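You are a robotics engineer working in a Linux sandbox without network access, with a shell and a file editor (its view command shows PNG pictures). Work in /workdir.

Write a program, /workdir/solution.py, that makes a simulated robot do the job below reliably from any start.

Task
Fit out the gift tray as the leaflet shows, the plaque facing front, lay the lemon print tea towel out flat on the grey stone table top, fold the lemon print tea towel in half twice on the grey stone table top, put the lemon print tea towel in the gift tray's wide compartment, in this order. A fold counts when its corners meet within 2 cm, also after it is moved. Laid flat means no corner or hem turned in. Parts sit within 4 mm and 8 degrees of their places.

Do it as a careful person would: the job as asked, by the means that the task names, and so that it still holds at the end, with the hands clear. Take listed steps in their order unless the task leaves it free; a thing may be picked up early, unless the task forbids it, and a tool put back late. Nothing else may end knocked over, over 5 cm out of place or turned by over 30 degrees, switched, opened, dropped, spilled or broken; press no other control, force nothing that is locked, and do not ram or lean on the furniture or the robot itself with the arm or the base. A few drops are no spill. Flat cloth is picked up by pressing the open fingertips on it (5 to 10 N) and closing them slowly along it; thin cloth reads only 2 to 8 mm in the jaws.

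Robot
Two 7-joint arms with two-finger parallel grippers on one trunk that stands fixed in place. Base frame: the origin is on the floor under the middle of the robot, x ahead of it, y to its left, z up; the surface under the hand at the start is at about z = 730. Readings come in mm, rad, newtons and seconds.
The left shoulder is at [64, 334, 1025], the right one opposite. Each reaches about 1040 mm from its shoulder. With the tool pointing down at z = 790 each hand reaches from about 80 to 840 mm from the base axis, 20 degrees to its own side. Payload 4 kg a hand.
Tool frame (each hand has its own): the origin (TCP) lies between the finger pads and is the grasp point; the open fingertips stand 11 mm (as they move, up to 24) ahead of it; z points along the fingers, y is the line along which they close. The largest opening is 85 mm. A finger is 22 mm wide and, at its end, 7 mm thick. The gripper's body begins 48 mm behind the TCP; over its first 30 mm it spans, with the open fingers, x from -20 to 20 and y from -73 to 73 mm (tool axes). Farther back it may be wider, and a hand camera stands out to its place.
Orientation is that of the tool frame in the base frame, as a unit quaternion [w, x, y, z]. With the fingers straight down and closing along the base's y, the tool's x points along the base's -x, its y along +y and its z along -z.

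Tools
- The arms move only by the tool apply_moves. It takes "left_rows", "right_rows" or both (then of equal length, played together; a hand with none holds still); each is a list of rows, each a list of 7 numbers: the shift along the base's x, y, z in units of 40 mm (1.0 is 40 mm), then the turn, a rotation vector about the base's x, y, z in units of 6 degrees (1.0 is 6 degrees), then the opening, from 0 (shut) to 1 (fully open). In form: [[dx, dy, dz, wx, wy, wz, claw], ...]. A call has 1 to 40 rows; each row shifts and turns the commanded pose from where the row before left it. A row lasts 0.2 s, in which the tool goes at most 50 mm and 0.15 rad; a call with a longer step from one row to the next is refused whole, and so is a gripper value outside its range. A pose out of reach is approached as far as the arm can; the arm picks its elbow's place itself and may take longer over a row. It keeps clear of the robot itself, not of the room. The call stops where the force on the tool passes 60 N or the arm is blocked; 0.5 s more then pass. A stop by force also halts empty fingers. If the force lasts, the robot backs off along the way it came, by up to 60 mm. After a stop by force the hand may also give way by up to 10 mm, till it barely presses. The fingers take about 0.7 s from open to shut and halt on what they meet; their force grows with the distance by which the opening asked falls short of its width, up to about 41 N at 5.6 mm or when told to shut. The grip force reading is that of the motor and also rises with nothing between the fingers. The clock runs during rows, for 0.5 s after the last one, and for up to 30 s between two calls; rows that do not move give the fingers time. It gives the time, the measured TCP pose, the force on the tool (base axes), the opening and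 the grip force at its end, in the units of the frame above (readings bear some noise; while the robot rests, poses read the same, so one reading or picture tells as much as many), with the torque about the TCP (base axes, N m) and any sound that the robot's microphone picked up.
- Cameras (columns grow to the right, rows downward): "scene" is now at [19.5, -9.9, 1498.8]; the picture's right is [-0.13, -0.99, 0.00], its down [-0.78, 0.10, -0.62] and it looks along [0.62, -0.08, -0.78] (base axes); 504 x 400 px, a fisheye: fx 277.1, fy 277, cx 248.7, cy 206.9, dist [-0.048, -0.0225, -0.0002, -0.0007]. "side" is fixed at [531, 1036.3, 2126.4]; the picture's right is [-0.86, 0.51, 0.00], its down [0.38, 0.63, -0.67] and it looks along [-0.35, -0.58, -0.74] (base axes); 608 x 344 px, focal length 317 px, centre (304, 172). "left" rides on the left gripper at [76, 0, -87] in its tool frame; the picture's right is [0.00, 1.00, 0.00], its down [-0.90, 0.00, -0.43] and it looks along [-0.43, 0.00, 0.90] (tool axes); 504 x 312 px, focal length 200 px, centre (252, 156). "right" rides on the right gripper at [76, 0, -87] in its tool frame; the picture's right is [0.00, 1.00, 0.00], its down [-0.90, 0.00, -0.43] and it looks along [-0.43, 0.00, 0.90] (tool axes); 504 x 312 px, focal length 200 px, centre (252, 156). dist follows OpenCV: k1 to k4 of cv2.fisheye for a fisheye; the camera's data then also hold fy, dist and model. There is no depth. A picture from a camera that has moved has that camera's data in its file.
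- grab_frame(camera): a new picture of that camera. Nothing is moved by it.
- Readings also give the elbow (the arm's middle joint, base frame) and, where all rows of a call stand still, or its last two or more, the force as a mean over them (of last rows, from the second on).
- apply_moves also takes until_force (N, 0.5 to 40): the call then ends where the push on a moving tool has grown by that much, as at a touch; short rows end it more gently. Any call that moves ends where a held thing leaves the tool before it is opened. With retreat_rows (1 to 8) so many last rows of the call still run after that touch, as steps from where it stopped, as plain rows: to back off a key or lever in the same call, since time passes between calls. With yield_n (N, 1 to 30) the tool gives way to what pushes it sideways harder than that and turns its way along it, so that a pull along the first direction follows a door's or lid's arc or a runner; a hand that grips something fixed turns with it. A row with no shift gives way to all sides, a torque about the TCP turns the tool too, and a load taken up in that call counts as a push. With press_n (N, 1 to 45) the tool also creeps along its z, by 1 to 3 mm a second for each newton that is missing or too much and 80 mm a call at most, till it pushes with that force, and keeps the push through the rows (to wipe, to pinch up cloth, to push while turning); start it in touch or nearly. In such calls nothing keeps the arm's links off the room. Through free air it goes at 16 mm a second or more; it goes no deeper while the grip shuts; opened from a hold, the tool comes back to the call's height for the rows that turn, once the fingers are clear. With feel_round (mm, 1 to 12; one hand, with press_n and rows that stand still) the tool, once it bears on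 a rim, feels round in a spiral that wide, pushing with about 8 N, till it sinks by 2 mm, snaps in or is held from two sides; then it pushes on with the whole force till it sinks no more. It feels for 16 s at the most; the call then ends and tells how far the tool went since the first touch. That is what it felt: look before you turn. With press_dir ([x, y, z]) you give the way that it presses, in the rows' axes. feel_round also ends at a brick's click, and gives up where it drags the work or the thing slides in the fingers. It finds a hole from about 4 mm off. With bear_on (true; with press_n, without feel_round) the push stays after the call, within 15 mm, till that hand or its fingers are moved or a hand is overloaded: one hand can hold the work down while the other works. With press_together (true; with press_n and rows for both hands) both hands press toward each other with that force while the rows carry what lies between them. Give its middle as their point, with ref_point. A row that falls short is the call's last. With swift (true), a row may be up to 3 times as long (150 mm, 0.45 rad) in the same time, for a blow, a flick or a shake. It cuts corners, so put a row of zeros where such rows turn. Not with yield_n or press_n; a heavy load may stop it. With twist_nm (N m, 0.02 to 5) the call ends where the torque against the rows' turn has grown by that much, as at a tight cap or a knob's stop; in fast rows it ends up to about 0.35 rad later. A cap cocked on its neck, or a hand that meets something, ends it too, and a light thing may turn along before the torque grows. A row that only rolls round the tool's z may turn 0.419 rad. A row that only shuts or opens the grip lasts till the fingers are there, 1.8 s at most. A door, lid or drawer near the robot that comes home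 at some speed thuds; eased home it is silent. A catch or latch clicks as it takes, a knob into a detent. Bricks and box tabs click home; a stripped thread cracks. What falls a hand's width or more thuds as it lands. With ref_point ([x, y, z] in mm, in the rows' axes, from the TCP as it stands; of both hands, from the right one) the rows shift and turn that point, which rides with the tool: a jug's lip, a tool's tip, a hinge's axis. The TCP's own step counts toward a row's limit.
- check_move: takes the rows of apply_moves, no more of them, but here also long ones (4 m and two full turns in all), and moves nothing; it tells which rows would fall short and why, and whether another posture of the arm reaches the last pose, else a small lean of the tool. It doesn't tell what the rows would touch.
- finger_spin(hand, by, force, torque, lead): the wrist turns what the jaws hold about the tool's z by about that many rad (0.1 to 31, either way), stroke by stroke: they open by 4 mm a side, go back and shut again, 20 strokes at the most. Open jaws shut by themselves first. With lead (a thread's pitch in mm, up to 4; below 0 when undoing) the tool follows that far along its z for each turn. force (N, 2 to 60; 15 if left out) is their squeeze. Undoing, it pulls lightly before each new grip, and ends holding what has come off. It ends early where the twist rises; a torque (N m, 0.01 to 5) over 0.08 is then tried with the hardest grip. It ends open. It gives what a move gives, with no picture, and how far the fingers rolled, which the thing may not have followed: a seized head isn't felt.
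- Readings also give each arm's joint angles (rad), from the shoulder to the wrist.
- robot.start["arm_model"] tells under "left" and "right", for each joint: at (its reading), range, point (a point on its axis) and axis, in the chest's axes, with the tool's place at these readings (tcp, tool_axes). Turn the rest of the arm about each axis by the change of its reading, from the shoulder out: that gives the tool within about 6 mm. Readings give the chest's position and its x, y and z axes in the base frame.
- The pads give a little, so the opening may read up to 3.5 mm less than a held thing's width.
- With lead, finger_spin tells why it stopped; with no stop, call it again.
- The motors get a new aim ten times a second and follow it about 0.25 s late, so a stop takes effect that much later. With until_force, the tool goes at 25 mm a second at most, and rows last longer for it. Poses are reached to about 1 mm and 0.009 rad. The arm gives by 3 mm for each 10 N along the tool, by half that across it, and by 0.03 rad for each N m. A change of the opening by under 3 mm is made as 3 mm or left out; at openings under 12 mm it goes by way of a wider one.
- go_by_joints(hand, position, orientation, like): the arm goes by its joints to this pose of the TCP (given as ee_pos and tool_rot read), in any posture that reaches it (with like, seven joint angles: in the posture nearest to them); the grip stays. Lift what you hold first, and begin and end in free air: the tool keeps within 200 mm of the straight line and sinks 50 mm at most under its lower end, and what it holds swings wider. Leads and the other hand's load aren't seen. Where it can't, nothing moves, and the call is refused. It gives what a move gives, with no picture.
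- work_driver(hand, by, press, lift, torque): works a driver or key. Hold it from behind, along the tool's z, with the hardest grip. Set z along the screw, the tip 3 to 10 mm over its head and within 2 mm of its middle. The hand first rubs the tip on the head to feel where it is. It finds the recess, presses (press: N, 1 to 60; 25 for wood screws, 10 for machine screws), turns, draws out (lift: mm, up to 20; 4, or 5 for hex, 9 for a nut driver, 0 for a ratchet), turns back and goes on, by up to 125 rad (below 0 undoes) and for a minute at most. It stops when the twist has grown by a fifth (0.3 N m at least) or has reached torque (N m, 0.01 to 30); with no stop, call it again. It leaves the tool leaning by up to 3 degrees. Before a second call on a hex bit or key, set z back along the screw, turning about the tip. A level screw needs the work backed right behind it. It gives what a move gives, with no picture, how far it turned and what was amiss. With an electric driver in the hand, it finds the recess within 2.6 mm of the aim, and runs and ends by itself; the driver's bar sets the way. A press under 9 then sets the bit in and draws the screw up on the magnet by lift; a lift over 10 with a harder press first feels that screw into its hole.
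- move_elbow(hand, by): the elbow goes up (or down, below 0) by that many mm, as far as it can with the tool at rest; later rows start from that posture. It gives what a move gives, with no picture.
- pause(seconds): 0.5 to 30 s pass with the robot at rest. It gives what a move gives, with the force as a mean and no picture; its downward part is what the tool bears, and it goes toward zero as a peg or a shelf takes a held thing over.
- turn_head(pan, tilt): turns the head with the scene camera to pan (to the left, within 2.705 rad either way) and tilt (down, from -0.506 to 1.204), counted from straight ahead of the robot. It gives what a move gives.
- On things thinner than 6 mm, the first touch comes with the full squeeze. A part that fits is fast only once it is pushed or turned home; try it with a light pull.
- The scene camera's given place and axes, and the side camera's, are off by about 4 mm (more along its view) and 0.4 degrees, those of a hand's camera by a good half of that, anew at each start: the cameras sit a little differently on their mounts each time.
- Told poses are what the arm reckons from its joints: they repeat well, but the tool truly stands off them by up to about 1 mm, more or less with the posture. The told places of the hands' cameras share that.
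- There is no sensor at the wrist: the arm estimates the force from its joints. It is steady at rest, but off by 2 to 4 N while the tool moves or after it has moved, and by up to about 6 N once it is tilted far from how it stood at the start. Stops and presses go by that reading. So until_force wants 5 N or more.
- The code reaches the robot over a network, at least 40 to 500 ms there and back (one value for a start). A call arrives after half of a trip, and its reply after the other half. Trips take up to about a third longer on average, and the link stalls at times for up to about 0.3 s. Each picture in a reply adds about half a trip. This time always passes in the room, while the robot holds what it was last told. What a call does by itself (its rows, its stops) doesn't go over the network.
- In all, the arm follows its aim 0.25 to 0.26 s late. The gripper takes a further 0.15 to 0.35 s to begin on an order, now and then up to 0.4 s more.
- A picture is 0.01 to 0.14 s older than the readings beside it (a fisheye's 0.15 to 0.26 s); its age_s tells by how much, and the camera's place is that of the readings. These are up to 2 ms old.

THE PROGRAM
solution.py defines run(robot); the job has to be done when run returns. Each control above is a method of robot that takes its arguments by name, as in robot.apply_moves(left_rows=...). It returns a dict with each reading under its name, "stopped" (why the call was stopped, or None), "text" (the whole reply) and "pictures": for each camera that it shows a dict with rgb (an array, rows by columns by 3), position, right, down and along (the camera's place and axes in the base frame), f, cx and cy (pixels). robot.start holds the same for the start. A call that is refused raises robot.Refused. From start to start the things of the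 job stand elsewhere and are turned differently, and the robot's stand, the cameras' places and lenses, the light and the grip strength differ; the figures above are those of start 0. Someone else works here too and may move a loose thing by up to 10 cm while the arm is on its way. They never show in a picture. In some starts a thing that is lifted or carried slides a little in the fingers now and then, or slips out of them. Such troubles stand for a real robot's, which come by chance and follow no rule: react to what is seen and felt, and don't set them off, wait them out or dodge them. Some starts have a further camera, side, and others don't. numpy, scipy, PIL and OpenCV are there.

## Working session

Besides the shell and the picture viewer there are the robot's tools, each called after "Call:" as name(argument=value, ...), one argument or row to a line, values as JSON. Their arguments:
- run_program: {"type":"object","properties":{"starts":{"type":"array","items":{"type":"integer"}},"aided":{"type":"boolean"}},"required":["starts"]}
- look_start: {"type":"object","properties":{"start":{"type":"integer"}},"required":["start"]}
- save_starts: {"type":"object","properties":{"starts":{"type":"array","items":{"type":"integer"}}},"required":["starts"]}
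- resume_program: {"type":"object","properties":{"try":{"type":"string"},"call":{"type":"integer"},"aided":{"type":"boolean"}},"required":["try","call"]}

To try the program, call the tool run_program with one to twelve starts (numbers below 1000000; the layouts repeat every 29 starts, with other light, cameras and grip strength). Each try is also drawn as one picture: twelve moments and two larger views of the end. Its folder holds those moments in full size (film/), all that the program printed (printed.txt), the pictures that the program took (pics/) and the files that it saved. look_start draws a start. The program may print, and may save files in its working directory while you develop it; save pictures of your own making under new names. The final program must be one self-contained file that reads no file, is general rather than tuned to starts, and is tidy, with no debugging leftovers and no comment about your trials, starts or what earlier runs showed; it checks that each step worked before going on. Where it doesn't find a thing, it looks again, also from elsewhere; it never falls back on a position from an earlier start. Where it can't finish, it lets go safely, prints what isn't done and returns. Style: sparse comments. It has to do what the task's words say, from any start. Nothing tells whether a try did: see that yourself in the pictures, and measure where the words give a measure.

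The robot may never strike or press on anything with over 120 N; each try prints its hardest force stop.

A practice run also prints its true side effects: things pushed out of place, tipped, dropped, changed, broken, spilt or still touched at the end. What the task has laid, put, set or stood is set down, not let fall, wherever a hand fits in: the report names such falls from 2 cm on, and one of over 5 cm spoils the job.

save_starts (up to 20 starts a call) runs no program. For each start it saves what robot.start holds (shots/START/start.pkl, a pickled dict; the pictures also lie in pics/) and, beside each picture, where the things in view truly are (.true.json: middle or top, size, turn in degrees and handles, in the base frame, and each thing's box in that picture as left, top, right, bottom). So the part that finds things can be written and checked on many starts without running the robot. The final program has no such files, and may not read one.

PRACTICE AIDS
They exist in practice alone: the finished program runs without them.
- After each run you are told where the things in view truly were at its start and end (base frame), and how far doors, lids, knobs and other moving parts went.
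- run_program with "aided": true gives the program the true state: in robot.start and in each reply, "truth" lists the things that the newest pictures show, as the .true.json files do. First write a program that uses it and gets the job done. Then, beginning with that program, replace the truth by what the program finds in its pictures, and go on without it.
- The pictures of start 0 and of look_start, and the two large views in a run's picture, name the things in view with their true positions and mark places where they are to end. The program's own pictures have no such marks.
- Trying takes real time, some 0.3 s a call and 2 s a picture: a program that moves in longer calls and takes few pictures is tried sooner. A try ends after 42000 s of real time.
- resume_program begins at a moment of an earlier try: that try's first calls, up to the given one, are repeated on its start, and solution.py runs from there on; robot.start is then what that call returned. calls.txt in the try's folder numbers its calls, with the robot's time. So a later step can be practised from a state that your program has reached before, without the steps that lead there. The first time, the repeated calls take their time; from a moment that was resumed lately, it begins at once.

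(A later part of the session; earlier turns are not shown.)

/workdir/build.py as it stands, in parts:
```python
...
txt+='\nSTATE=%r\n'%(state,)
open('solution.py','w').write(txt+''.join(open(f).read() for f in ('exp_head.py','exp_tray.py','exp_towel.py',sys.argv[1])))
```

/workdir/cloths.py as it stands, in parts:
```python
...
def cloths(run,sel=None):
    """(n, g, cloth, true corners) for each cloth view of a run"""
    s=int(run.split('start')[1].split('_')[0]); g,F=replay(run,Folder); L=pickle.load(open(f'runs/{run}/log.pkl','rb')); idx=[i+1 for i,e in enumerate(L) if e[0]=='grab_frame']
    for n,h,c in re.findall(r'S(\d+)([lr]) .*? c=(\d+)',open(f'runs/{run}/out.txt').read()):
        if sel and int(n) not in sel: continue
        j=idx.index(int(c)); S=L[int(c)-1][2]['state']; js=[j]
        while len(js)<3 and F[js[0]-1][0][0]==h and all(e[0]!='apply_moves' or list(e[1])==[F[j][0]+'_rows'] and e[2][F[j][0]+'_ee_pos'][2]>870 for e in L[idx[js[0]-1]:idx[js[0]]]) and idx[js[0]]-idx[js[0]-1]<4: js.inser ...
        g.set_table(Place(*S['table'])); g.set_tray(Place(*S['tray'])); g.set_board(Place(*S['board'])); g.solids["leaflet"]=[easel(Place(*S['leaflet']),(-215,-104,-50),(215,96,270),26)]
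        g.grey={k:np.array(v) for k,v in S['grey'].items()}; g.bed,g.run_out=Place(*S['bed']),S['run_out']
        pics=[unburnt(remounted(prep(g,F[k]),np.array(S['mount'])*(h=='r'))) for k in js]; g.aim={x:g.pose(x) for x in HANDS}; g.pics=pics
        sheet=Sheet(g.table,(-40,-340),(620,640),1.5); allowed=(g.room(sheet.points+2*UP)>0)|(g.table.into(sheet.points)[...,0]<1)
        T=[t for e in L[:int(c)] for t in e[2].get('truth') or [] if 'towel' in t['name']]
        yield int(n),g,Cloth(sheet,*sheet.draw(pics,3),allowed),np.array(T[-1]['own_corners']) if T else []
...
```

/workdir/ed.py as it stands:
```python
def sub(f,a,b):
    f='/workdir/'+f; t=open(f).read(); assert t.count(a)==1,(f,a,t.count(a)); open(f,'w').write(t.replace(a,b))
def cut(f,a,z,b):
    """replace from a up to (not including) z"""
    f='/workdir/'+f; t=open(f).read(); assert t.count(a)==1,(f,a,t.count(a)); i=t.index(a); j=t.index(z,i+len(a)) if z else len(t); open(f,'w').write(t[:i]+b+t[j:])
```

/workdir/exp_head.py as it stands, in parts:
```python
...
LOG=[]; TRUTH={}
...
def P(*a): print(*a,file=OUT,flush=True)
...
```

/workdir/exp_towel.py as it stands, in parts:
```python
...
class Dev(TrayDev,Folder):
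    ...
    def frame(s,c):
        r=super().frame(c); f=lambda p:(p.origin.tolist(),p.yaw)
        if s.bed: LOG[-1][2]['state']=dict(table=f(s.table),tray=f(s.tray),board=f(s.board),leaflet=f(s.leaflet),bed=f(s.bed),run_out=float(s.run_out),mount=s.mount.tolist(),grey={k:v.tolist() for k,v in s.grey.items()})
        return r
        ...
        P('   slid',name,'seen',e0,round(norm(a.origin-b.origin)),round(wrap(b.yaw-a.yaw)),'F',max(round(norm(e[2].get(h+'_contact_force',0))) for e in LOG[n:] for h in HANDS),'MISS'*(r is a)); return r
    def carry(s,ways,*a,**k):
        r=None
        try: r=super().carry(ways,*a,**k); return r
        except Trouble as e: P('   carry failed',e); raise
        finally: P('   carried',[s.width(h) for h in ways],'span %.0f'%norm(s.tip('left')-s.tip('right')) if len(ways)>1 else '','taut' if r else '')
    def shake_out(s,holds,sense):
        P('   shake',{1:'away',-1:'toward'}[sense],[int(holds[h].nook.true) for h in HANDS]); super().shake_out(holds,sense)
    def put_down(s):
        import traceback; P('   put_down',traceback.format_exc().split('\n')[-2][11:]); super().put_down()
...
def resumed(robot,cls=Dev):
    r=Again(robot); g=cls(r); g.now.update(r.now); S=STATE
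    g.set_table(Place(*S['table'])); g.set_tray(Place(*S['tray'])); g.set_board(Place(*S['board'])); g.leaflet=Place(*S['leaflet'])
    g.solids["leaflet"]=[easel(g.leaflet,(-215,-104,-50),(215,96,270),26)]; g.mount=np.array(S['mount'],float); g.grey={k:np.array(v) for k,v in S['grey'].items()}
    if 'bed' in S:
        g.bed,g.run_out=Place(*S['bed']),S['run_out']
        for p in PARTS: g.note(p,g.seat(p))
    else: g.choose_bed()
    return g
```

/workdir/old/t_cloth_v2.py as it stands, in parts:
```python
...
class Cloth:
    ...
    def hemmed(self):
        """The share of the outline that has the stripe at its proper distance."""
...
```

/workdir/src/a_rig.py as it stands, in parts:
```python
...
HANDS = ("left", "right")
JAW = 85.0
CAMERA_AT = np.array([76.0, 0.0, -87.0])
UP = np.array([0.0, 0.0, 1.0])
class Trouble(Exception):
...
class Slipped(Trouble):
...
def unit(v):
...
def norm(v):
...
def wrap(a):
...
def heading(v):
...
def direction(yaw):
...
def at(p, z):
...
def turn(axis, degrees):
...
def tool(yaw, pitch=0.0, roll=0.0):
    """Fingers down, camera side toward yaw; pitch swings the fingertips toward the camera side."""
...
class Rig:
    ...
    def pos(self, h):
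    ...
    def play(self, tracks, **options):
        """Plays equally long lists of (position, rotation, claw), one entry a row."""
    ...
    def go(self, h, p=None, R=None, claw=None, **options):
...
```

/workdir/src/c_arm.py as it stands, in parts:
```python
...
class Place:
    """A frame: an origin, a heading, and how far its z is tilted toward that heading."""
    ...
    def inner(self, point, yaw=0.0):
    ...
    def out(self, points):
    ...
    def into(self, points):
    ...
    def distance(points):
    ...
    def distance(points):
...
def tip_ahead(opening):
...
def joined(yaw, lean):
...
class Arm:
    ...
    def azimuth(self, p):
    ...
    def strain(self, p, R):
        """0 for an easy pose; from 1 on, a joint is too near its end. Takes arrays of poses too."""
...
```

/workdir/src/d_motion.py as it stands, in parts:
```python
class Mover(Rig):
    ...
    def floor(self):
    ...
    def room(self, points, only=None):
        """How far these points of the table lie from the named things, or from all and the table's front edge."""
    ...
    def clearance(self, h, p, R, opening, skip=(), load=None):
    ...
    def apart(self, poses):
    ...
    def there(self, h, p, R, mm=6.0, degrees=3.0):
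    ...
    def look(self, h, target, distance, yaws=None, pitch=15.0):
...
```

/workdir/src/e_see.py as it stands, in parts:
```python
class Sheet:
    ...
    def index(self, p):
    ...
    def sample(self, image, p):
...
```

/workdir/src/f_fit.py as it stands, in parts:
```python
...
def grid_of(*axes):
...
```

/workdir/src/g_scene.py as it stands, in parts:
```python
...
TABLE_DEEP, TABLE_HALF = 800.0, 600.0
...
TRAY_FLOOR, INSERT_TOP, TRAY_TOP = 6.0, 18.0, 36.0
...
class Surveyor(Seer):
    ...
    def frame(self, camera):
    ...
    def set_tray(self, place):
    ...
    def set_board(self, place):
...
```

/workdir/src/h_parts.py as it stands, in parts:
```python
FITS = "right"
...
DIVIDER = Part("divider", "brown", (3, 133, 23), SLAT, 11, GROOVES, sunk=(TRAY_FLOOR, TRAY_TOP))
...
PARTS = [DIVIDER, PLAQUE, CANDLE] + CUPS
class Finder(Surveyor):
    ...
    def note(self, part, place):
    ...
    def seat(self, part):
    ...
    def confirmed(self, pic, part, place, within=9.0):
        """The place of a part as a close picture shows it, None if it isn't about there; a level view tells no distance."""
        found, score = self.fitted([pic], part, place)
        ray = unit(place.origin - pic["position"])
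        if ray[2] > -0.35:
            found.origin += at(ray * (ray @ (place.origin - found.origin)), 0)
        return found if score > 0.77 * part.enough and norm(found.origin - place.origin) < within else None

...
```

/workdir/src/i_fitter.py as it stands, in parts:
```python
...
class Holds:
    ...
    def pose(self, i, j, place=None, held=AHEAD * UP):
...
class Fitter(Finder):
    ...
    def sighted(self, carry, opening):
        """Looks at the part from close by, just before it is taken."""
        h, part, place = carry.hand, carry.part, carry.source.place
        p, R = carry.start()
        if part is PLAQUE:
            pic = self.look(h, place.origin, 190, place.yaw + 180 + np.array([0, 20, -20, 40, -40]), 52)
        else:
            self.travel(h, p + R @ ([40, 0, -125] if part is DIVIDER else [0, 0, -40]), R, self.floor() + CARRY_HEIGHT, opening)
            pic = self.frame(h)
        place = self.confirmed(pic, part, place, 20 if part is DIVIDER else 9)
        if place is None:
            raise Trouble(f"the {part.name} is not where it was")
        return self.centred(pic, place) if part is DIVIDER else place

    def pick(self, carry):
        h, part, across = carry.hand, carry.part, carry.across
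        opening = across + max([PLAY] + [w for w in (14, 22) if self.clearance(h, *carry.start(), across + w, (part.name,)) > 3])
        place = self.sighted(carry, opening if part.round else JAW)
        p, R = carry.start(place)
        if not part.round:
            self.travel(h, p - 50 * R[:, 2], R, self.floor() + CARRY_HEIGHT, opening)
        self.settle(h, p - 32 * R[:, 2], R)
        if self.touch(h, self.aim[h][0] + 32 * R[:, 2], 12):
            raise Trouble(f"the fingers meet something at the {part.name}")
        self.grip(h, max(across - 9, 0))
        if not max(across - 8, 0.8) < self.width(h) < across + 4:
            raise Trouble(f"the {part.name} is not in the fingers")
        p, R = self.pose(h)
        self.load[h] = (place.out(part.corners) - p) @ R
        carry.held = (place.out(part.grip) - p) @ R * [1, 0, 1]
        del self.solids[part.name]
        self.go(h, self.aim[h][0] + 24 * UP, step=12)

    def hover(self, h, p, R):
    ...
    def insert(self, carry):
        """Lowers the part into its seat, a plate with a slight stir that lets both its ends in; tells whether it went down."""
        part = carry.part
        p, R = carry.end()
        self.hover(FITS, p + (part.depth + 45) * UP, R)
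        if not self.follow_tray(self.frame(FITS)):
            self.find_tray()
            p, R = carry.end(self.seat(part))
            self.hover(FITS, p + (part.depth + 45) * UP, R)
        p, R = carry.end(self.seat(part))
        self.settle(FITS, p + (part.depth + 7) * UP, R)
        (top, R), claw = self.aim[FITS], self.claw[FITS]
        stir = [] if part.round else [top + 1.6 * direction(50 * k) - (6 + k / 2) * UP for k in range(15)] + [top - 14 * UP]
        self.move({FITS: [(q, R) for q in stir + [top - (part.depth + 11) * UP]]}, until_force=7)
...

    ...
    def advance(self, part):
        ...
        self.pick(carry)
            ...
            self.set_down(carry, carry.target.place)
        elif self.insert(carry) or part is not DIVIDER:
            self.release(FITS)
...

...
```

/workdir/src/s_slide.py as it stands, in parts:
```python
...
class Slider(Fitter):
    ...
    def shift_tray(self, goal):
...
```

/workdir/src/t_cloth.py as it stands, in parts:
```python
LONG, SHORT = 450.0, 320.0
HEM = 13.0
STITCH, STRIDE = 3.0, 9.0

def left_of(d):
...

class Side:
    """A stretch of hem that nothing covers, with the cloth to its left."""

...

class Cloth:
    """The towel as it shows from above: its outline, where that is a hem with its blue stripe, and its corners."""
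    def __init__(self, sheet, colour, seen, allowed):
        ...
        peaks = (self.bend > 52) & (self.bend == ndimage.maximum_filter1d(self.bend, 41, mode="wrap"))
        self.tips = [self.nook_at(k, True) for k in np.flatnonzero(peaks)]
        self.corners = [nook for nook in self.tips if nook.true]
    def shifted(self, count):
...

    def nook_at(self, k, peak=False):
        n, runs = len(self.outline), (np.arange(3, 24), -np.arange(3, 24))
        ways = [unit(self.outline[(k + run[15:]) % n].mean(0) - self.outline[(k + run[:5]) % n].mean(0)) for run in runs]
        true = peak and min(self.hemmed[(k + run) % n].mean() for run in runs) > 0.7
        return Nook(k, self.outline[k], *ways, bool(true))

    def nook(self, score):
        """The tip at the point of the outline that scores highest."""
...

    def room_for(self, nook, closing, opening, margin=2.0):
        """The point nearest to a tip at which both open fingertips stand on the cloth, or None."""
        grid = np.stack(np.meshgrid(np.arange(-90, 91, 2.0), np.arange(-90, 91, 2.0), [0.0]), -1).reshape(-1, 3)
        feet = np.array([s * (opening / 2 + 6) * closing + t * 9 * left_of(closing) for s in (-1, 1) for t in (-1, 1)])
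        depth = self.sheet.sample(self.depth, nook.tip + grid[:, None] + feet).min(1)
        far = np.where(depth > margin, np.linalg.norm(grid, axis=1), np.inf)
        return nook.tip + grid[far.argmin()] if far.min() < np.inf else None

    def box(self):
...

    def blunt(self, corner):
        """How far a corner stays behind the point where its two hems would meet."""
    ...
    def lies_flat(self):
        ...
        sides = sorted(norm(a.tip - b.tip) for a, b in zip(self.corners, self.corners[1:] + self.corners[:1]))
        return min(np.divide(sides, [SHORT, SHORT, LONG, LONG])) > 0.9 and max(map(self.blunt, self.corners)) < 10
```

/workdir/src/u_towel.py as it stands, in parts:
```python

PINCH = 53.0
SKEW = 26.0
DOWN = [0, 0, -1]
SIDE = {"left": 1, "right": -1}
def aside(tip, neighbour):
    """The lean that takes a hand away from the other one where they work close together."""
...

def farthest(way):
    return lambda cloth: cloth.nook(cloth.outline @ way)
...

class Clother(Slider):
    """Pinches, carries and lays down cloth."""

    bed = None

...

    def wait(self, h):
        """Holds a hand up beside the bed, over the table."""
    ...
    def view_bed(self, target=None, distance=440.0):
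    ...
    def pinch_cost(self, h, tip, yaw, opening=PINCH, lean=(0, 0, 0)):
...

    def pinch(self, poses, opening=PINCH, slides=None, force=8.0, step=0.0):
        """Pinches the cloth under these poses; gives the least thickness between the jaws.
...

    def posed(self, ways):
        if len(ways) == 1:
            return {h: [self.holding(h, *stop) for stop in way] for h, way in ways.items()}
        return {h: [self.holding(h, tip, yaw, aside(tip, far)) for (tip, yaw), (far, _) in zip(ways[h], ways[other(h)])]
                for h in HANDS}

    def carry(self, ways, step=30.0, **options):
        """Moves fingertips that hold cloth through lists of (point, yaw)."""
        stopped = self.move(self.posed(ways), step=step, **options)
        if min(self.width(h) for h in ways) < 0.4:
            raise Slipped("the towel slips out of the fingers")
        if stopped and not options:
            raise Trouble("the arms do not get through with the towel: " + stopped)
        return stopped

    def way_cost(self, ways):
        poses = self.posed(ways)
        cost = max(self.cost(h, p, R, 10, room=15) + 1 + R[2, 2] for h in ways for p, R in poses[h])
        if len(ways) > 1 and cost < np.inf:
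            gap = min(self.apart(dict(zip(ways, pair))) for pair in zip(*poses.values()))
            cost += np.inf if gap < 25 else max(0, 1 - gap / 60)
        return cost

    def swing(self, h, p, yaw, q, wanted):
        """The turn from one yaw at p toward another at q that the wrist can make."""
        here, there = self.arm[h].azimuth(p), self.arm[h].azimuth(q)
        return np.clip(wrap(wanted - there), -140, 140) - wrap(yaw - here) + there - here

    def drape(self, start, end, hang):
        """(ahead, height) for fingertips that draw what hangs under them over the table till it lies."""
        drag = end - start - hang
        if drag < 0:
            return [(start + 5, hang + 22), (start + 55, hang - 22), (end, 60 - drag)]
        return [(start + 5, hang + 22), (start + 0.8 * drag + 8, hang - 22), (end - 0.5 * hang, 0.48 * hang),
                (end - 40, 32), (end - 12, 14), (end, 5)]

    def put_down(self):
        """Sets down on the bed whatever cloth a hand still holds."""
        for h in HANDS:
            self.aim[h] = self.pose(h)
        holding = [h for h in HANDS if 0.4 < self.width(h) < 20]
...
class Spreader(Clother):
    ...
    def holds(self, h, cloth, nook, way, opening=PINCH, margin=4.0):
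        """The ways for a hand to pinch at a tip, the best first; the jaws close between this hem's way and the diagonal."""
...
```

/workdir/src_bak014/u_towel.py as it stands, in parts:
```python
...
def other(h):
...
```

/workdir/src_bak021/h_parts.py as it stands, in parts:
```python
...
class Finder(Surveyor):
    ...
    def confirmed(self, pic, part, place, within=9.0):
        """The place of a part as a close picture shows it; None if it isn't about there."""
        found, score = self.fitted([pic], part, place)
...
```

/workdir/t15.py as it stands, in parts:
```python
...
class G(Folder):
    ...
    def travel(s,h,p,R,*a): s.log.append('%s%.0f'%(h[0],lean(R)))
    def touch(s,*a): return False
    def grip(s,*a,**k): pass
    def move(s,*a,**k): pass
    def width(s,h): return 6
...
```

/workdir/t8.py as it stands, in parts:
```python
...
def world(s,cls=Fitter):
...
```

```bash
cd /workdir && mkdir -p old && cp src/t_cloth.py src/u_towel.py src/v_fold.py old/ && python - <<'E'
from ed import *
f='src/t_cloth.py'
s=open(f).read()
def drop(a,z):
    global s
    i=s.index(a); j=s.index(z,i); s=s[:i]+s[j:]
drop('class Side:','class Cloth:')
drop('    def nook(self, score):','    def room_for(')
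s=s.replace('''HEM = 13.0
STITCH, STRIDE = 3.0, 9.0''','''STITCH, INSET, FLAP = 3.0, 17.0, 53.0''')
s=s.replace('''class Cloth:''','''class Line:
    """Two points to hang the towel from, left and right as seen toward its nearer end, with the flap between them and that end."""

    def __init__(self, left, right, flap, cost):
        self.ends, self.flap, self.cost = (left, right), flap, cost
        wide = norm(left - right) > SHORT + 10
        self.width, self.length = (LONG, SHORT) if wide else (SHORT, LONG)


class Cloth:''')
s=s.replace('''    def room_for(self, nook, closing, opening, margin=2.0):
        """The point nearest to a tip at which both open fingertips stand on the cloth, or None."""''','''    def hem_lines(self):
        """For each end of the towel, the line nearest to it that joins two straight hems, if there is one."""
        spots = np.flatnonzero(ndimage.minimum_filter1d(self.hemmed, 19, mode="wrap") & (abs(self.bend) < 16))
        points, ways = self.outline[spots], unit(self.shifted(10) - self.shifted(-10))[spots]
        along, across = (np.einsum("knx,kx->kn", self.outline - points[:, None], axis) for axis in (ways, left_of(ways)))
        ahead, behind = ((sense * along * (across < 45)).max(1) for sense in (1, -1))
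        chords, forward = points - points[:, None], unit(ways[:, None] - ways)
        skew = abs((unit(chords) * forward).sum(-1))
        fits = (ways @ ways.T < -0.85) & ((chords * left_of(forward)).sum(-1) > 220) & (skew < 0.2)
        fits &= (np.minimum(ahead[:, None], behind) >= FLAP) & (np.maximum(ahead[:, None], behind) < 0.36 * (ahead + behind))
        while fits.any():
            i, j = np.unravel_index(np.where(fits, ahead[:, None] + behind + 100 * skew, np.inf).argmin(), fits.shape)
            end = np.roll(self.hemmed, -spots[i])[:(spots[j] - spots[i]) % len(self.outline)]
            sharp = sum(norm(corner.tip - points[k]) < 80 and self.blunt(corner) < 10 for corner in self.corners for k in (i, j))
            flap = max(ahead[i], behind[j])
            yield Line(*(points[k] + INSET * left_of(ways[k]) for k in (j, i)), flap, flap / 20 - 2 * sharp - 3 * end.mean())
            fits &= forward @ forward[i, j] < 0.7

    def tip_lines(self, opening):
        """Lines between two outermost points; good ones are long, have little cloth ahead and hems behind them."""
        n, run = len(self.outline), np.arange(5, 40)
        for j, i in {tuple(int(np.argmax(self.outline @ direction(yaw + off))) for off in (50, -50)) for yaw in range(0, 360, 15)}:
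            left, right = self.outline[[j, i]]
            forward = left_of(unit(right - left))
            worth = min(norm(left - right), SHORT) - max(norm(left - right) - LONG, 0) * 3 - 2 * ((self.outline - left) @ forward).max()
            worth += 90 * (self.hemmed[(j + run) % n].mean() + self.hemmed[i - run].mean())
            worth += 60 * sum(norm(corner.tip - tip) < 25 for corner in self.corners for tip in (left, right))
            yield Line(*(self.room_for(tip, forward, opening) for tip in (left, right)), 0, 20 - worth / 40)

    def room_for(self, tip, closing, opening):
        """The point nearest to a tip at which both open fingertips stand on the cloth."""''')
s=s.replace('''        depth = self.sheet.sample(self.depth, nook.tip + grid[:, None] + feet).min(1)
        far = np.where(depth > margin, np.linalg.norm(grid, axis=1), np.inf)
        return nook.tip + grid[far.argmin()] if far.min() < np.inf else None
''','''        depth = self.sheet.sample(self.depth, tip + grid[:, None] + feet).min(1)
        return tip + grid[np.argmin(np.linalg.norm(grid, axis=1) + 1000 * (depth < 2))]
''')
s=s.replace("self.tips = [self.nook_at(k, True) for k in np.flatnonzero(peaks)]","self.tips = [self.nook_at(k) for k in np.flatnonzero(peaks)]")
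s=s.replace("def nook_at(self, k, peak=False):","def nook_at(self, k):").replace("true = peak and min(","true = min(")
open(f,'w').write(s)

f='src/u_towel.py'; s=open(f).read()
drop('def farthest(way):','class Clother(')
s=s.replace('SKEW = 26.0\n','RIDGE = 19.0\n').replace('PINCH = 53.0','PINCH = 50.0')
s=s.replace('class Clother(Slider):','''def drape(start, end, hang):
    """(ahead, height, roll) for fingertips that draw what hangs under them over the table till it lies."""
    drag = end - start - hang
    return [(start, hang + 50, 0), (start + 5, hang + 22, 0), (start + 0.8 * drag + 8, hang - 22, 0),
            (end - 0.5 * hang, 0.48 * hang, 0), (end - 40, 32, 0), (end - 12, 14, 0), (end, 5, 0)]


def sweep(end, flap):
    """The last of a drape with a flap ahead of the fingers: back while that comes down, then on till the cloth is taut."""
    return [(end - 0.35 * flap, flap + 14, 0), (end - 0.9 * flap - 10, 0.62 * flap, 0), (end - 1.5 * flap - 12, 8, 0),
            (end, 7, 0), (end + 8, 3, 0)]


class Lift:
    """Both hands go up from their pinches, swing round, and follow a path (ahead, height, roll) in a frame."""

    def __init__(self, tips, yaws, swing, place, path):
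        self.tips, self.yaws, self.swing, self.place, self.path = tips, yaws, swing, place, path
        self.top = place.out([path[0][0], 0, path[0][1]])
        self.middle = (tips["left"] + tips["right"]) / 2

    def stops(self, span, centres):
        arms = {h: tip - self.middle if span is None else unit(tip - self.middle) * span / 2 for h, tip in self.tips.items()}
        return {h: [(centre + turn(UP, turned) @ arms[h], self.yaws[h] + turned,
                     np.radians(roll) * direction(self.place.yaw + 90 + turned - self.swing)) for centre, turned, roll in centres]
                for h in HANDS}

    def rise(self, span=None, roll=0.0, shares=(0.05, 0.95, 1)):
        return self.stops(span, [(at(self.middle, self.middle[2] + t * (self.top - self.middle)[2]), 0, (1 - t) * roll) for t in shares])

    def onward(self, span=None):
        way = at(self.top - self.middle, 0)
        shares = np.sin(np.linspace(0, np.pi / 2, int(max(norm(way) / 19, abs(self.swing) / 4.5, 3)))) ** 2
        centres = [(self.top - (1 - t) * way, t * self.swing, 0) for t in shares]
        centres += [(self.place.out([ahead, 0, height]), self.swing, roll) for ahead, height, roll in self.path[:1] * 7 + self.path]
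        return self.stops(span, centres)


class Clother(Slider):''')
i=s.index('    bed = None'); j=s.index('    def wait(')
s=s[:i]+'''    def front(self, u, shift=0.0, low=60.0, high=345.0, yaw=0.0):
        """A place on the table in front of the robot, as far as these bounds along the table allow."""
        return self.table.inner([u, np.clip(self.table.into([460, 0, 0])[1] + shift, low, high), 0], yaw)

    @property
    def bed(self):
        return self.front(230)

'''+s[j:]
i=s.index('    def posed(')
s=s[:i]+'''    def posed(self, ways):
        if len(ways) == 1:
            return {h: [self.holding(h, *stop) for stop in way] for h, way in ways.items()}
        return {h: [self.holding(h, tip, yaw, lean + aside(tip, far)) for (tip, yaw, lean), (far, *_) in zip(ways[h], ways[other(h)])]
                for h in HANDS}

    def carry(self, ways, step=30.0, **options):
        """Moves fingertips that hold cloth through lists of (point, yaw, lean)."""
        stopped = self.move(self.posed(ways), step=step, **options)
        if min(self.width(h) for h in ways) < 0.4:
            raise Slipped("the towel slips out of the fingers")
        if stopped and not options:
            raise Trouble("the arms do not get through with the towel: " + stopped)
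        return stopped

    def way_cost(self, ways):
        """Counts strain, lack of room, and how far the hands have to lean otherwise than wanted, most of all near the table."""
        poses, cost = self.posed(ways), 0
        for h in HANDS:
            for (p, R), (tip, yaw, lean) in zip(poses[h], ways[h]):
                off = (1 - R[:, 2] @ joined(yaw, lean)[:, 2]) * (12 if tip[2] < self.floor() + 60 else 2)
                cost = max(cost, self.cost(h, p, R, 10, room=15 - 11 * bool(lean.any())) + off)
        gap = min(self.apart(dict(zip(HANDS, pair))) for pair in zip(*poses.values()))
        return cost + (np.inf if gap < 25 else max(0, 1 - gap / 60))

    def best_lift(self, pairs, lays, span=None):
        """The easiest way to lift by one of these pairs of points and to lay down by one of these (frame, path), with its cost.
        A pair's first point comes to lie on the frame's left."""
        lifts, best = [], (np.inf, None)
        for pair, hands in product(pairs, (HANDS, HANDS[::-1])):
            tips, ridge = dict(zip(hands, pair)), heading(pair[0] - pair[1])
            for sides in ((0, 180), (180, 180), (0, 0), (180, 0)):
                yaws = dict(zip(hands, ridge + np.array(sides)))
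                costs, poses = zip(*(self.pinch_cost(h, tips[h], yaws[h]) for h in HANDS))
                for rank, (place, path) in enumerate(lays if self.apart(dict(zip(HANDS, poses))) > 20 else []):
                    lift = Lift(tips, yaws, wrap(place.yaw + 90 - ridge), place, path)
                    ways = {h: way[:1] + way[::-4] for h, way in lift.onward(span).items()}
                    twist = max(abs(wrap(yaw - self.arm[h].azimuth(p))) for h in HANDS for p, yaw, _ in ways[h])
                    lifts.append((sum(costs) + rank / 20 + (twist / 140) ** 8 + abs(lift.swing) / 300, lift, ways))
        for cost, lift, ways in sorted(lifts, key=lambda option: option[0]):
            if cost < best[0]:
                best = min(best, (cost + self.way_cost(ways), lift), key=lambda option: option[0])
        return best

    def pinch_both(self, lift, openings, least=1.5):
        """Pinches with both hands, and anew with one that holds too little."""
        hands = HANDS[::-1]
        for opening in openings:
            self.pinch({h: self.pinch_cost(h, lift.tips[h], lift.yaws[h])[1] for h in hands}, opening)
            hands = [h for h in hands if self.width(h) < least]
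            if not hands:
                return
            self.let_go(hands, opening, rise=28)
        raise Trouble("the fingers get no hold on the towel")

    def put_down(self):
        """Sets down whatever cloth a hand still holds."""
        for h in HANDS:
            self.aim[h] = self.pose(h)
        low = [h for h in HANDS if self.tip(h)[2] < self.floor() + 45]
        if low:
            self.let_go(low)
        holding = [h for h in HANDS if 0.4 < self.width(h) < 20]
        if len(holding) == 1:
            self.wait(other(holding[0]))
        if holding:
            span = min(norm(self.tip("left") - self.tip("right")), 300) if len(holding) > 1 else 160
            spots = {h: self.bed.out([-30, SIDE[h] * span / 2, 30]) for h in holding}
            self.move(self.posed({h: [(at(spot, z), self.arm[h].azimuth(spot), np.zeros(3))
                                      for z in (max(self.tip(h)[2], spot[2] + 150), spot[2])] for h, spot in spots.items()}), step=30)
            self.let_go(holding)


class Spreader(Clother):
    """Spreads the towel: hung from a line near one end, as on a clothesline, it is drawn over the table and laid down."""

    def has_room(self, place, behind, length, width):
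        """Whether a cloth lies on the table there, with nothing in its way from this far behind its middle."""
        lying = self.table.into(place.out(grid_of((-length / 2, length / 2), (-width / 2, width / 2), (0,))))
        swept = place.out(grid_of(np.linspace(-behind, length / 2, 9), np.linspace(-width / 2, width / 2, 7), (2,)))
        return lying[:, 0].min() > 15 and lying[:, 1].max() < TABLE_HALF - 20 and self.room(swept, ("tray", "board", "leaflet")).min() > 12

    def lays(self, line):
        held = max(line.flap, 30)
        start, end = -line.length / 2 - 75, line.length / 2 - held
        path = drape(start, end, line.length - held - RIDGE)
        if line.flap:
            path = [stop for stop in path if stop[1] > line.flap + 10] + sweep(end, line.flap - RIDGE)
        yaws = (90, -90) if line.length == LONG else (0, 180)
        places = [self.front(240 if yaw == 0 else 205, shift, yaw=yaw) for shift in (0, 50, -50, 100) for yaw in yaws]
        return [(place, path) for place in places if self.has_room(place, -start, line.length, line.width)][:6]

    def next_lay(self, cloth):
        best = (np.inf, None, None)
        for line in sorted([*cloth.hem_lines(), *cloth.tip_lines(PINCH)], key=lambda line: line.cost)[:8]:
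            if line.cost + 0.5 < best[0]:
                pairs = [line.ends] if line.flap else [line.ends, line.ends[::-1]]
                cost, lift = self.best_lift(pairs, self.lays(line), line.width - 2 * INSET)
                best = min(best, (line.cost + cost / 2, line, lift), key=lambda option: option[0])
        if best[1] is None:
            raise Trouble("the hands do not reach the towel together")
        return best[1:]

    def lay_anew(self, line, lift):
        self.pinch_both(lift, (PINCH, 58))
        self.carry(lift.rise(), 40)
        span, whole = norm(np.subtract(*line.ends)), line.width - 2 * INSET - 3
        if span < whole - 5:
            taut = self.carry(lift.rise(whole, shares=(1,)), 10, until_force=7)
            span = norm(self.tip("left") - self.tip("right")) - 5 * bool(taut)
        self.carry(lift.onward(span))
        self.let_go(HANDS, PINCH, lift.place.R[:, 0] if line.flap else None)

    def spread(self, tries=12):
        for attempt in range(tries):
            cloth = self.view_bed()
            if cloth.lies_flat():
                return cloth
            try:
                self.lay_anew(*self.next_lay(cloth))
            except Trouble:
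                self.put_down()
        raise Trouble("the towel does not come to lie flat")
'''
i=s.index('    def pinch(self'); j=s.index('    def posed(')
s=s[:i]+'''    def approach(self, poses, opening, gap=20.0):
        for h, (p, R) in poses.items():
            self.travel(h, p + gap * UP, R, self.floor() + 130 * (norm(self.pos(h) - p) > 70), opening)

    def pinch(self, poses, opening):
        """Pinches the cloth under these poses."""
        self.approach(poses, opening, 28)
        for h, (p, _) in poses.items():
            self.touch(h, p - 14 * UP)
        claws = np.r_[1, 1, np.linspace(1, 0, int(opening / 4.5) + 1), 0, 0] * opening / JAW
        self.play({h: [(at(p, self.aim[h][0][2]), R, claw) for claw in claws] for h, (p, R) in poses.items()}, press_n=8, press_dir=DOWN)

    def let_go(self, hands, opening=PINCH, stroke=None, rise=90.0):
        """Opens at the table and lifts clear. With a stroke, one finger stays and the other wipes the pinched ridge out that way."""
        if stroke is None:
            self.grip(hands, opening, rows=2)
        else:
            steps = list(zip((0, 0, 0, 0.33, 0.67, 1, 1, 1), (0, 0, 0, 0, 0.2, 0.5, 0.8, 1)))
            self.play({h: [(self.aim[h][0] + slid * opening / 2 * stroke, self.aim[h][1], t * opening / JAW) for t, slid in steps]
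                       for h in hands}, press_n=4, press_dir=DOWN)
        self.move({h: [(self.aim[h][0] + z * UP, None) for z in (15, rise)] for h in hands}, step=25)

'''+s[j:]
open(f,'w').write(s)
E
grep -n "def pinch_cost" -A7 src/u_towel.py; grep -n "def holding" -A12 src/u_towel.py | head -3
```

```text
116:    def pinch_cost(self, h, tip, yaw, opening=PINCH, lean=(0, 0, 0)):
117-        p, R = self.holding(h, at(tip, self.floor()), yaw, lean, True)
118-        if R[2, 0] < -0.5:
119-            return np.inf, (p, R)
120-        return self.cost(h, p, R, opening, room=15) + 3 * (1 + R[2, 2]), (p, R)
121-
122-    def approach(self, poses, opening, gap=20.0):
123-        for h, (p, R) in poses.items():
98:    def holding(self, h, tip, yaw, lean=(0, 0, 0), level=False):
99-        """The pose with the fingertips at a point; level keeps both tips equally high."""
100-        R = joined(yaw, lean)
```

```bash
cd /workdir && cat > src/v_fold.py <<'E'


TWO_LAYERS = 3.6
DRAW, PACK_HANG = 144.0, 140.0
ROLL, RELEASE = 45.0, 23.0


def rolled(start, end):
    """A drape that ends with the fingers pointing back along the cloth, so that its layers do not slide over each other."""
    path = drape(start, end, PACK_HANG)[:4] + [(end - 32, RELEASE + 18, 0), (end, RELEASE, 0)]
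    return [(ahead, height, share * ROLL) for (ahead, height, _), share in zip(path, (0, 0, 0.2, 0.65, 1, 1))]


class Folder(Spreader):
    """Folds the spread towel: lifted along its middle line, the halves hang evenly and are laid down together."""

    pack = None

    def lift_for(self, pairs, places, path):
        lift = self.best_lift(pairs, [(place, path) for place in places])[1]
        if lift is None:
            raise Trouble("the hands do not reach the towel together")
        return lift

    def first_fold(self, cloth):
        a, b, c, d = cloth.quad()
        pair, start, hang = cloth.across((a + d) / 2, (b + c) / 2, INSET), -LONG / 4 - 80, (LONG - PINCH) / 2
        places = [self.front(215, shift - 60 * sense, 50, 370 - 60 * sense, 90 * sense) for shift in (0, 50, 100) for sense in (1, -1)]
        places = [place for place in places if self.has_room(place, -start, LONG / 2, SHORT)]
        lift = self.lift_for([pair, pair[::-1]], places, drape(start, hang - LONG / 4, hang))
        self.pinch_both(lift, (PINCH, 58, 66))
        self.carry(lift.rise(), 24)
        self.carry(lift.onward(), 24)
        self.let_go(HANDS, 26)
        self.pack = lift.place

    def drawn_pinch(self, poses, lead, way, opening):
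        """Pinches both layers: at the fold first, then at the open hems while the cloth is drawn along, so that the table lets the lower one go."""
        rear, closing = other(lead), np.r_[1, np.linspace(1, 0, 14), 0, 0, 0] * opening / JAW
        row = lambda h, shift, claw: (at(poses[h][0], self.aim[h][0][2]) + shift * way, poses[h][1], claw)
        self.approach(poses, opening, 8)
        self.touch(lead, poses[lead][0] - 14 * UP)
        self.play({lead: [row(lead, 0.02 * k, claw) for k, claw in enumerate(closing)]}, press_n=6, press_dir=DOWN)
        for attempt in range(3):
            self.touch(rear, poses[rear][0] - 14 * UP)
            self.play({h: [row(h, DRAW * (k + 1) / len(closing), claw * (h == rear)) for k, claw in enumerate(closing)] for h in HANDS},
                      press_n=6, press_dir=DOWN)
            if self.width(rear) >= TWO_LAYERS:
                return
            self.move({h: [(poses[h][0] + shift * way + 3 * UP, None) for shift in (DRAW, 0)] for h in HANDS}, step=12)
            self.play({rear: [row(rear, 0, claw) for claw in closing[::-3]]}, press_n=4, press_dir=DOWN)
            self.go(rear, poses[rear][0] + 8 * UP, claw=opening / JAW)
        raise Trouble("the fingers do not get both layers")

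    def second_fold(self, cloth, opening=57.0):
        a, b, c, d = cloth.quad()
        pair = cloth.across((c + d) / 2, (a + b) / 2, 21)
        way = unit(pair[0] - pair[1])
        way *= np.sign(way @ self.pack.R[:, 0])
        place = self.front(170, 30, 100, 440)
        lift = self.lift_for([pair + DRAW * way], [place], rolled(-160, 60))
        poses = {h: self.pinch_cost(h, lift.tips[h] - DRAW * way, lift.yaws[h])[1] for h in HANDS[::-1]}
        self.drawn_pinch(poses, max(HANDS, key=lambda h: lift.tips[h] @ way), way, opening)
        self.lay_pack(lift)

    def lay_pack(self, lift, roll=0.0):
        self.carry(lift.rise(roll=roll), 24)
        self.carry(lift.onward(), 24)
        upper = {h: R[:, 1] * np.sign(R[2, 1]) for h, (_, R) in self.aim.items()}
        self.play({h: [(p + t * 9 * upper[h], R, 26 / JAW) for t in (0, 0.01, 0.6, 1)] for h, (p, R) in self.aim.items()})
        self.move({h: [(p - 40 * R[:, 2] + z * UP, R) for z in (0, 50)] for h, (p, R) in self.aim.items()}, step=15)
        self.pack = lift.place

    def serving_place(self):
        """Where the tray stands to the right of the folded towel, its compartment toward it."""
        return self.table.inner([205, self.table.into(self.pack.origin)[1] - 320, 0], -90)

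    def take_pack(self, lift, way, opening=44.0, height=7.5):
        pose = lambda h, gap, rise=0: (lift.tips[h] + gap / 2 * way + (height + tip_ahead(gap) - 1.5 + rise) * UP, tool(lift.yaws[h]))
        self.approach({h: pose(h, opening) for h in HANDS[::-1]}, opening, 35)
        self.move({h: [pose(h, opening)] for h in HANDS}, step=15)
        gaps = list(np.linspace(opening, 0, 10))
        self.play({h: [(*pose(h, max(a, 5)), b / JAW) for a, b in zip(gaps + [0], gaps[1:] + [0, 0])] for h in HANDS})
        return 0

    def put_in_tray(self, cloth):
        a, b, c, d = cloth.quad()
        way, along = left_of(unit(b - c)), unit(c - b)
        pair = cloth.across(*(cloth.rim(end, -way) - 25 * way for end in (c - 22 * along, b + 22 * along)), 22)
        path = [(-115, PACK_HANG + 85, 0), (-110, PACK_HANG + 38, 0)] + rolled(-98, 60)[1:]
        lift = self.lift_for([pair], [self.tray.inner([-46, 0, TRAY_FLOOR], 180)], path)
        self.lay_pack(lift, self.take_pack(lift, way))
E
python - <<'E'
from ed import *
sub('src/t_cloth.py','''    def blunt(self''','''    def across(self, a, b, inset):
        """On the line through two points close to the outline, the two that lie this far within it."""
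        return np.array([self.rim(p, unit(q - p)) + inset * unit(q - p) for p, q in ((a, b), (b, a))])

    def blunt(self''')
sub('src/t_cloth.py',"> 0.9 and max(","> 0.96 and max(")
f='src/i_fitter.py'
sub(f,'''        p, R = carry.end()
        self.hover(FITS, p + (part.depth + 45) * UP, R)
        if not''','''        p, R = carry.end(self.seat(part))
        self.hover(FITS, p + (part.depth + 45) * UP, R)
        if not''')
sub(f,'elif self.insert(carry) or part is not DIVIDER:','elif any(self.insert(carry) for attempt in range(2)) or part is not DIVIDER:')
sub(f,'''        else:
            self.travel(h, p + R @ ([40''','''        elif unit(place.origin - p - R @ (CAMERA_AT - 40 * UP))[2] > -0.35:
            pic = self.look(h, place.origin, 190)
        else:
            self.travel(h, p + R @ ([40''')
sub(f,'''        if not part.round:
            self.travel(h, p - 50''','''        if not self.there(h, p - 40 * R[:, 2], R, 15, 20) or not part.round:
            self.travel(h, p - 50''')
f='src/h_parts.py'
sub(f,"None if it isn't about there; a level view tells no distance.","None if it isn't about there.")
sub(f,'''        ray = unit(place.origin - pic["position"])
        if ray[2] > -0.35:
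            found.origin += at(ray * (ray @ (place.origin - found.origin)), 0)
''','')
s=open('exp_towel.py').read()
s=s.replace(",bed=f(s.bed),run_out=float(s.run_out)",",pack=s.pack and f(s.pack)").replace("if s.bed: LOG","if getattr(s,'towel',0): LOG")
i=s.index("    if 'bed' in S:"); s=s[:i]+'''    g.towel=1; g.pack=S.get('pack') and Place(*S['pack'])
    for p in PARTS: g.note(p,g.seat(p))
    return g
'''
i=s.index("    def carry(s"); j=s.index("    def put_down(s)")
s=s[:i]+'''    def carry(s,ways,*a,**k):
        r=super().carry(ways,*a,**k)
        if k: P('   stretched',[s.width(h) for h in ways],'%.0f'%norm(s.tip('left')-s.tip('right')),'taut' if r else '')
        return r
    def lay_anew(s,line,lift):
        P('   lay flap %.0f cost %.1f span %.0f yaw %.0f swing %.0f'%(line.flap,line.cost,norm(np.subtract(*line.ends)),wrap(lift.place.yaw-s.table.yaw),lift.swing)); super().lay_anew(line,lift)
'''+s[j:]
open('exp_towel.py','w').write(s)
sub('cloths.py',"; g.bed,g.run_out=Place(*S['bed']),S['run_out']","")
E
cat > t15.py <<'E'
from t8 import *
import sys
lean=lambda R:np.degrees(np.arccos(-.99999*R[2,2]))
class G(Folder):
    def park(s,*a): pass
    def travel(s,h,p,R,*a):
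        if s.sl: s.log.append('%s%.0f'%(h[0],lean(R)))
    def touch(s,*a): return False
    def grip(s,*a,**k): pass
    def move(s,*a,**k): pass
    def play(s,*a,**k): pass
    def width(s,h): return 6
    def release(s,h): pass
    def carry(s,ways,*a,**k):
        if len(ways['left'])>3:
            po=s.posed(ways); s.log.append('%.1f/%.0f/%s'%(s.way_cost(ways),max(lean(R) for h in po for p,R in po[h][:-5]),','.join('%.0f'%lean(po[h][-1][1]) for h in po)))
    def find_tray(s): pass
    def course_cost(s,n,stops,goal):
        if s.pack: stops[-1].info=(min(s.room(st.out(grid_of((-150,0,150),(-138,0,138),(3,))),('room','leaflet')).min() for st in stops),min(s.pk.into(st.out(grid_of((-150,150),(-138,138),(3,))))[:,1].max()*-1-112 for st in stops))
        return super().course_cost(n,stops,goal)
    def slide(s,n,*a):
        e=super().slide(n,*a)
        if n=='tray' and min(e.info)<20: s.log.append('(%d,%d)'%e.info)
        return e
class C(Cloth):
    def __init__(s,pl,a,b): s.q=Place(pl.origin,pl.yaw-90*round(pl.yaw/90)).out(np.array([[-a,-b,0],[a,-b,0],[a,b,0],[-a,b,0]])/2)
    def quad(s): return s.q
    def rim(s,p,i):
        for a,b in zip(s.q,np.roll(s.q,-1,0)):
            if left_of(unit(b-a))@i>.9: return p+i*((a-p)@i)
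for s in range(29):
    g=world(s,G); g.log=[]; g.sl=0; t0=time.time()
    try:
        for p in PARTS: g.note(p,g.seat(p))
        g.set_board(g.table.inner([625,g.table.into(g.board.origin)[1],0],-90)); bed=g.front(205)
        if len(sys.argv)>1:
            for e in (1,-1):
                line=Line(bed.out([-142*e,172*e,0]),bed.out([142*e,172*e,0]),53,0); c,lift=g.best_lift([line.ends],g.lays(line),283)
                g.carry(lift.onward()) if lift else g.log.append('NONE')
        else:
            g.first_fold(C(bed,SHORT,LONG)); g.second_fold(C(g.pack,SHORT,LONG/2)); g.pk=g.pack
            home=g.tray; g.sl=1; g.shift_tray(g.serving_place()); g.sl=0; g.put_in_tray(C(g.pack,SHORT/2,232)); g.sl=1; g.shift_tray(home)
    except Trouble as e: g.log.append(str(e))
    print(s,*g.log,end=' | ')
print(time.time()-t0)
E
python t15.py; python t15.py 1
```

```text
0 0.4/24/0,0 0.2/0/45,42 r10 the hands do not reach the towel together | 1 0.4/22/0,0 0.1/0/45,40 r0 (9,52) the hands do not reach the towel together | 2 0.4/22/0,0 0.4/0/45,45 r0 (1,58) the hands do not reach the towel together | 3 0.4/24/0,0 0.5/0/45,42 r0 the hands do not reach the towel together | 4 0.3/26/0,0 0.4/0/45,45 r0 the hands do not reach the towel together | 5 0.3/22/0,0 0.2/0/45,45 r0 the hands do not reach the towel together | 6 0.4/24/0,0 0.2/0/45,42 r0 the hands do not reach the towel together | 7 0.4/24/0,0 0.5/0/43,45 r10 the hands do not reach the towel together | 8 0.4/24/0,0 0.3/0/42,38 r0 the hands do not reach the towel together | 9 0.3/16/0,0 0.4/0/45,45 r0 (13,58) the hands do not reach the towel together | 10 0.3/14/0,0 0.4/0/45,45 r0 the hands do not reach the towel together | 11 0.8/12/0,0 0.4/0/40,45 r0 the hands do not reach the towel together | 12 0.4/24/0,0 0.4/0/45,43 r0 the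 hands do not reach the towel together | 13 0.3/16/0,0 0.3/0/45,40 r0 the hands do not reach the towel together | 14 0.3/22/0,0 0.4/0/45,45 r0 the hands do not reach the towel together | 15 0.3/26/0,0 0.5/0/41,43 r0 the hands do not reach the towel together | 16 0.3/22/0,0 0.4/0/45,45 r0 the hands do not reach the towel together | 17 0.2/22/0,0 0.3/0/45,45 r0 the hands do not reach the towel together | 18 0.3/24/0,0 0.4/0/45,42 r0 the hands do not reach the towel together | 19 0.3/24/0,0 0.4/0/45,43 r0 the hands do not reach the towel together | 20 0.4/22/0,0 0.4/0/45,45 r0 the hands do not reach the towel together | 21 0.3/24/0,0 0.5/0/45,45 l20 the hands do not reach the towel together | 22 0.4/28/0,0 0.5/0/41,45 r0 the hands do not reach the towel together | 23 0.2/20/0,0 0.5/0/45,40 r0 (17,59) r0 the hands do not reach the towel together | 24 0.3/24/0,0 0.4/0/45,45 r0 the hands do not reach the towel together | 25 0.3/24/0,0 0.5/0/45,43 r0 the hands do not reach the towel together | 26 0.5/30/0,0 0.4/0/45,45 r0 the hands do not reach the towel together | 27 0.4/24/0,0 0.2/0/45,42 r0 (19,57) the hands do not reach the towel together | 28 0.4/22/0,0 0.5/0/45,45 r0 the hands do not reach the towel together | 0.7556717395782471
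0 NONE NONE | 1 inf/44/0,0 NONE | 2 NONE NONE | 3 1.1/38/0,0 NONE | 4 1.1/48/0,0 NONE | 5 NONE NONE | 6 NONE NONE | 7 NONE 1.2/44/0,0 | 8 NONE NONE | 9 NONE NONE | 10 NONE NONE | 11 inf/58/0,0 NONE | 12 1.1/40/0,0 NONE | 13 1.2/38/0,0 NONE | 14 NONE NONE | 15 NONE 1.2/40/0,0 | 16 NONE NONE | 17 NONE NONE | 18 1.2/38/0,0 NONE | 19 1.0/46/0,0 NONE | 20 NONE NONE | 21 NONE NONE | 22 NONE NONE | 23 1.2/40/0,0 NONE | 24 1.1/46/0,0 NONE | 25 1.1/44/0,0 NONE | 26 1.4/52/0,0 NONE | 27 NONE NONE | 28 NONE 1.3/44/0,0 | 1.542689561843872
```

```bash
cd /workdir && cat > t16.py <<'E'
from t8 import *
g=world(5,Folder)
for p in PARTS: g.note(p,g.seat(p))
g.set_board(g.table.inner([625,g.table.into(g.board.origin)[1],0],-90)); bed=g.front(205)
def show(lift,n=4):
    ways={h: way[:1] + way[::-n][::-1] for h, way in lift.onward().items()}; po=g.posed(ways)
    for h in HANDS: print('  ',h,' '.join('%.1f/%d'%(g.arm[h].strain(*q),g.clearance(h,*q,10)) for q in po[h]))
    print('   gap',[round(g.apart(dict(zip(HANDS,pair)))) for pair in zip(*po.values())])
e=1; line=Line(bed.out([-142*e,172*e,0]),bed.out([142*e,172*e,0]),53,0); place,path=g.lays(line)[0]
for hands in (HANDS,HANDS[::-1]):
    tips=dict(zip(hands,line.ends)); c,poses=zip(*(g.pinch_cost(h,tips[h],0) for h in HANDS)); print(hands,c,g.apart(dict(zip(HANDS,poses))))
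    show(Lift(tips,{h:0 for h in HANDS},0,place,path))
g.pack=g.front(170,30,100,440); g.set_tray(g.serving_place()); [g.note(p,g.seat(p)) for p in PARTS]
path = [(-115, PACK_HANG + 85, 0), (-110, PACK_HANG + 38, 0)] + rolled(-98, 60)[1:]
for yaw in (90,75,60,45,30):
    g.set_tray(Place(g.tray.origin,g.table.yaw+180+yaw)); [g.note(p,g.seat(p)) for p in PARTS]; print(yaw)
    show(Lift({h:g.pack.out([55,93*SIDE[h],0]) for h in HANDS},{h:-90 for h in HANDS},yaw,g.tray.inner([-46,0,6],180),path),3)
E
python t16.py
```

```text
('left', 'right') (np.float64(0.19322103612063243), np.float64(0.1518102073124299)) 65.84903553996628
   left 0.3/590 0.3/588 0.2/587 0.5/538 0.3/515 0.4/454 0.2/429 0.2/429 0.2/429 0.3/352 0.3/322
   right 0.5/355 0.5/352 0.3/345 0.5/328 0.3/312 0.4/293 0.4/293 0.4/293 0.4/293 0.3/137 0.3/127
   gap [94, 92, 72, 34, 12, 3, -3, -3, -3, 78, 55]
('right', 'left') (np.float64(0.0), np.float64(0.0)) 60.18885523486725
   left 0.5/321 0.3/325 0.3/328 0.2/341 0.2/312 0.2/311 0.2/311 0.2/311 0.2/311 0.0/137 0.0/123
   right 0.4/370 0.3/370 0.3/370 0.2/370 0.3/341 0.4/350 0.4/363 0.4/363 0.4/363 0.0/360 0.0/346
   gap [21, 31, 49, 79, 95, 96, 99, 99, 99, 56, 56]
90
   left 0.0/318 0.0/318 0.0/300 0.0/249 0.0/199 0.0/197 0.4/180 0.3/168 0.4/167 0.4/167 0.4/167 0.0/73 0.0/1
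   right 0.0/205 0.0/205 0.0/198 0.0/193 0.0/198 0.0/175 0.0/163 0.0/162 0.0/162 0.0/162 0.0/162 0.0/65 0.0/1
   gap [47, 47, 47, 47, 47, 13, 1, 16, 15, 15, 15, 20, 34]
75
   left 0.0/310 0.0/310 0.0/291 0.0/241 0.0/197 0.0/194 0.3/178 0.2/168 0.3/168 0.3/168 0.3/168 0.0/73 0.5/3
   right 0.0/204 0.0/204 0.0/198 0.0/193 0.0/200 0.0/180 0.0/164 0.0/162 0.0/162 0.0/162 0.0/162 0.0/65 0.0/1
   gap [47, 47, 47, 47, 47, 30, 8, 23, 22, 22, 22, 26, 28]
60
   left 0.0/287 0.0/287 0.0/269 0.0/226 0.0/194 0.0/193 0.3/176 0.4/169 0.5/169 0.5/169 0.5/169 0.0/73 0.1/1
   right 0.0/198 0.0/198 0.0/195 0.0/193 0.0/201 0.0/184 0.0/165 0.0/162 0.0/162 0.0/162 0.0/162 0.0/65 0.1/1
   gap [47, 47, 47, 47, 47, 47, 13, 22, 20, 20, 20, 38, 47]
45
   left 0.0/278 0.0/270 0.0/235 0.0/202 0.0/193 0.0/175 0.3/169 0.3/169 0.3/169 0.3/169 0.0/73 0.0/1
   right 0.0/194 0.0/193 0.0/193 0.0/202 0.0/184 0.0/167 0.0/162 0.0/162 0.0/162 0.0/162 0.0/65 0.3/2
   gap [47, 47, 47, 47, 47, 37, 30, 29, 29, 29, 47, 43]
30
   left 0.0/286 0.0/279 0.0/248 0.0/216 0.0/194 0.0/173 0.0/169 0.0/169 0.0/169 0.0/169 0.0/73 0.4/1
   right 0.0/197 0.0/195 0.0/193 0.0/197 0.0/181 0.0/168 0.0/162 0.0/162 0.0/162 0.0/162 0.0/65 0.4/3
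   gap [47, 47, 47, 47, 47, 47, 44, 43, 43, 43, 47, 43]
```

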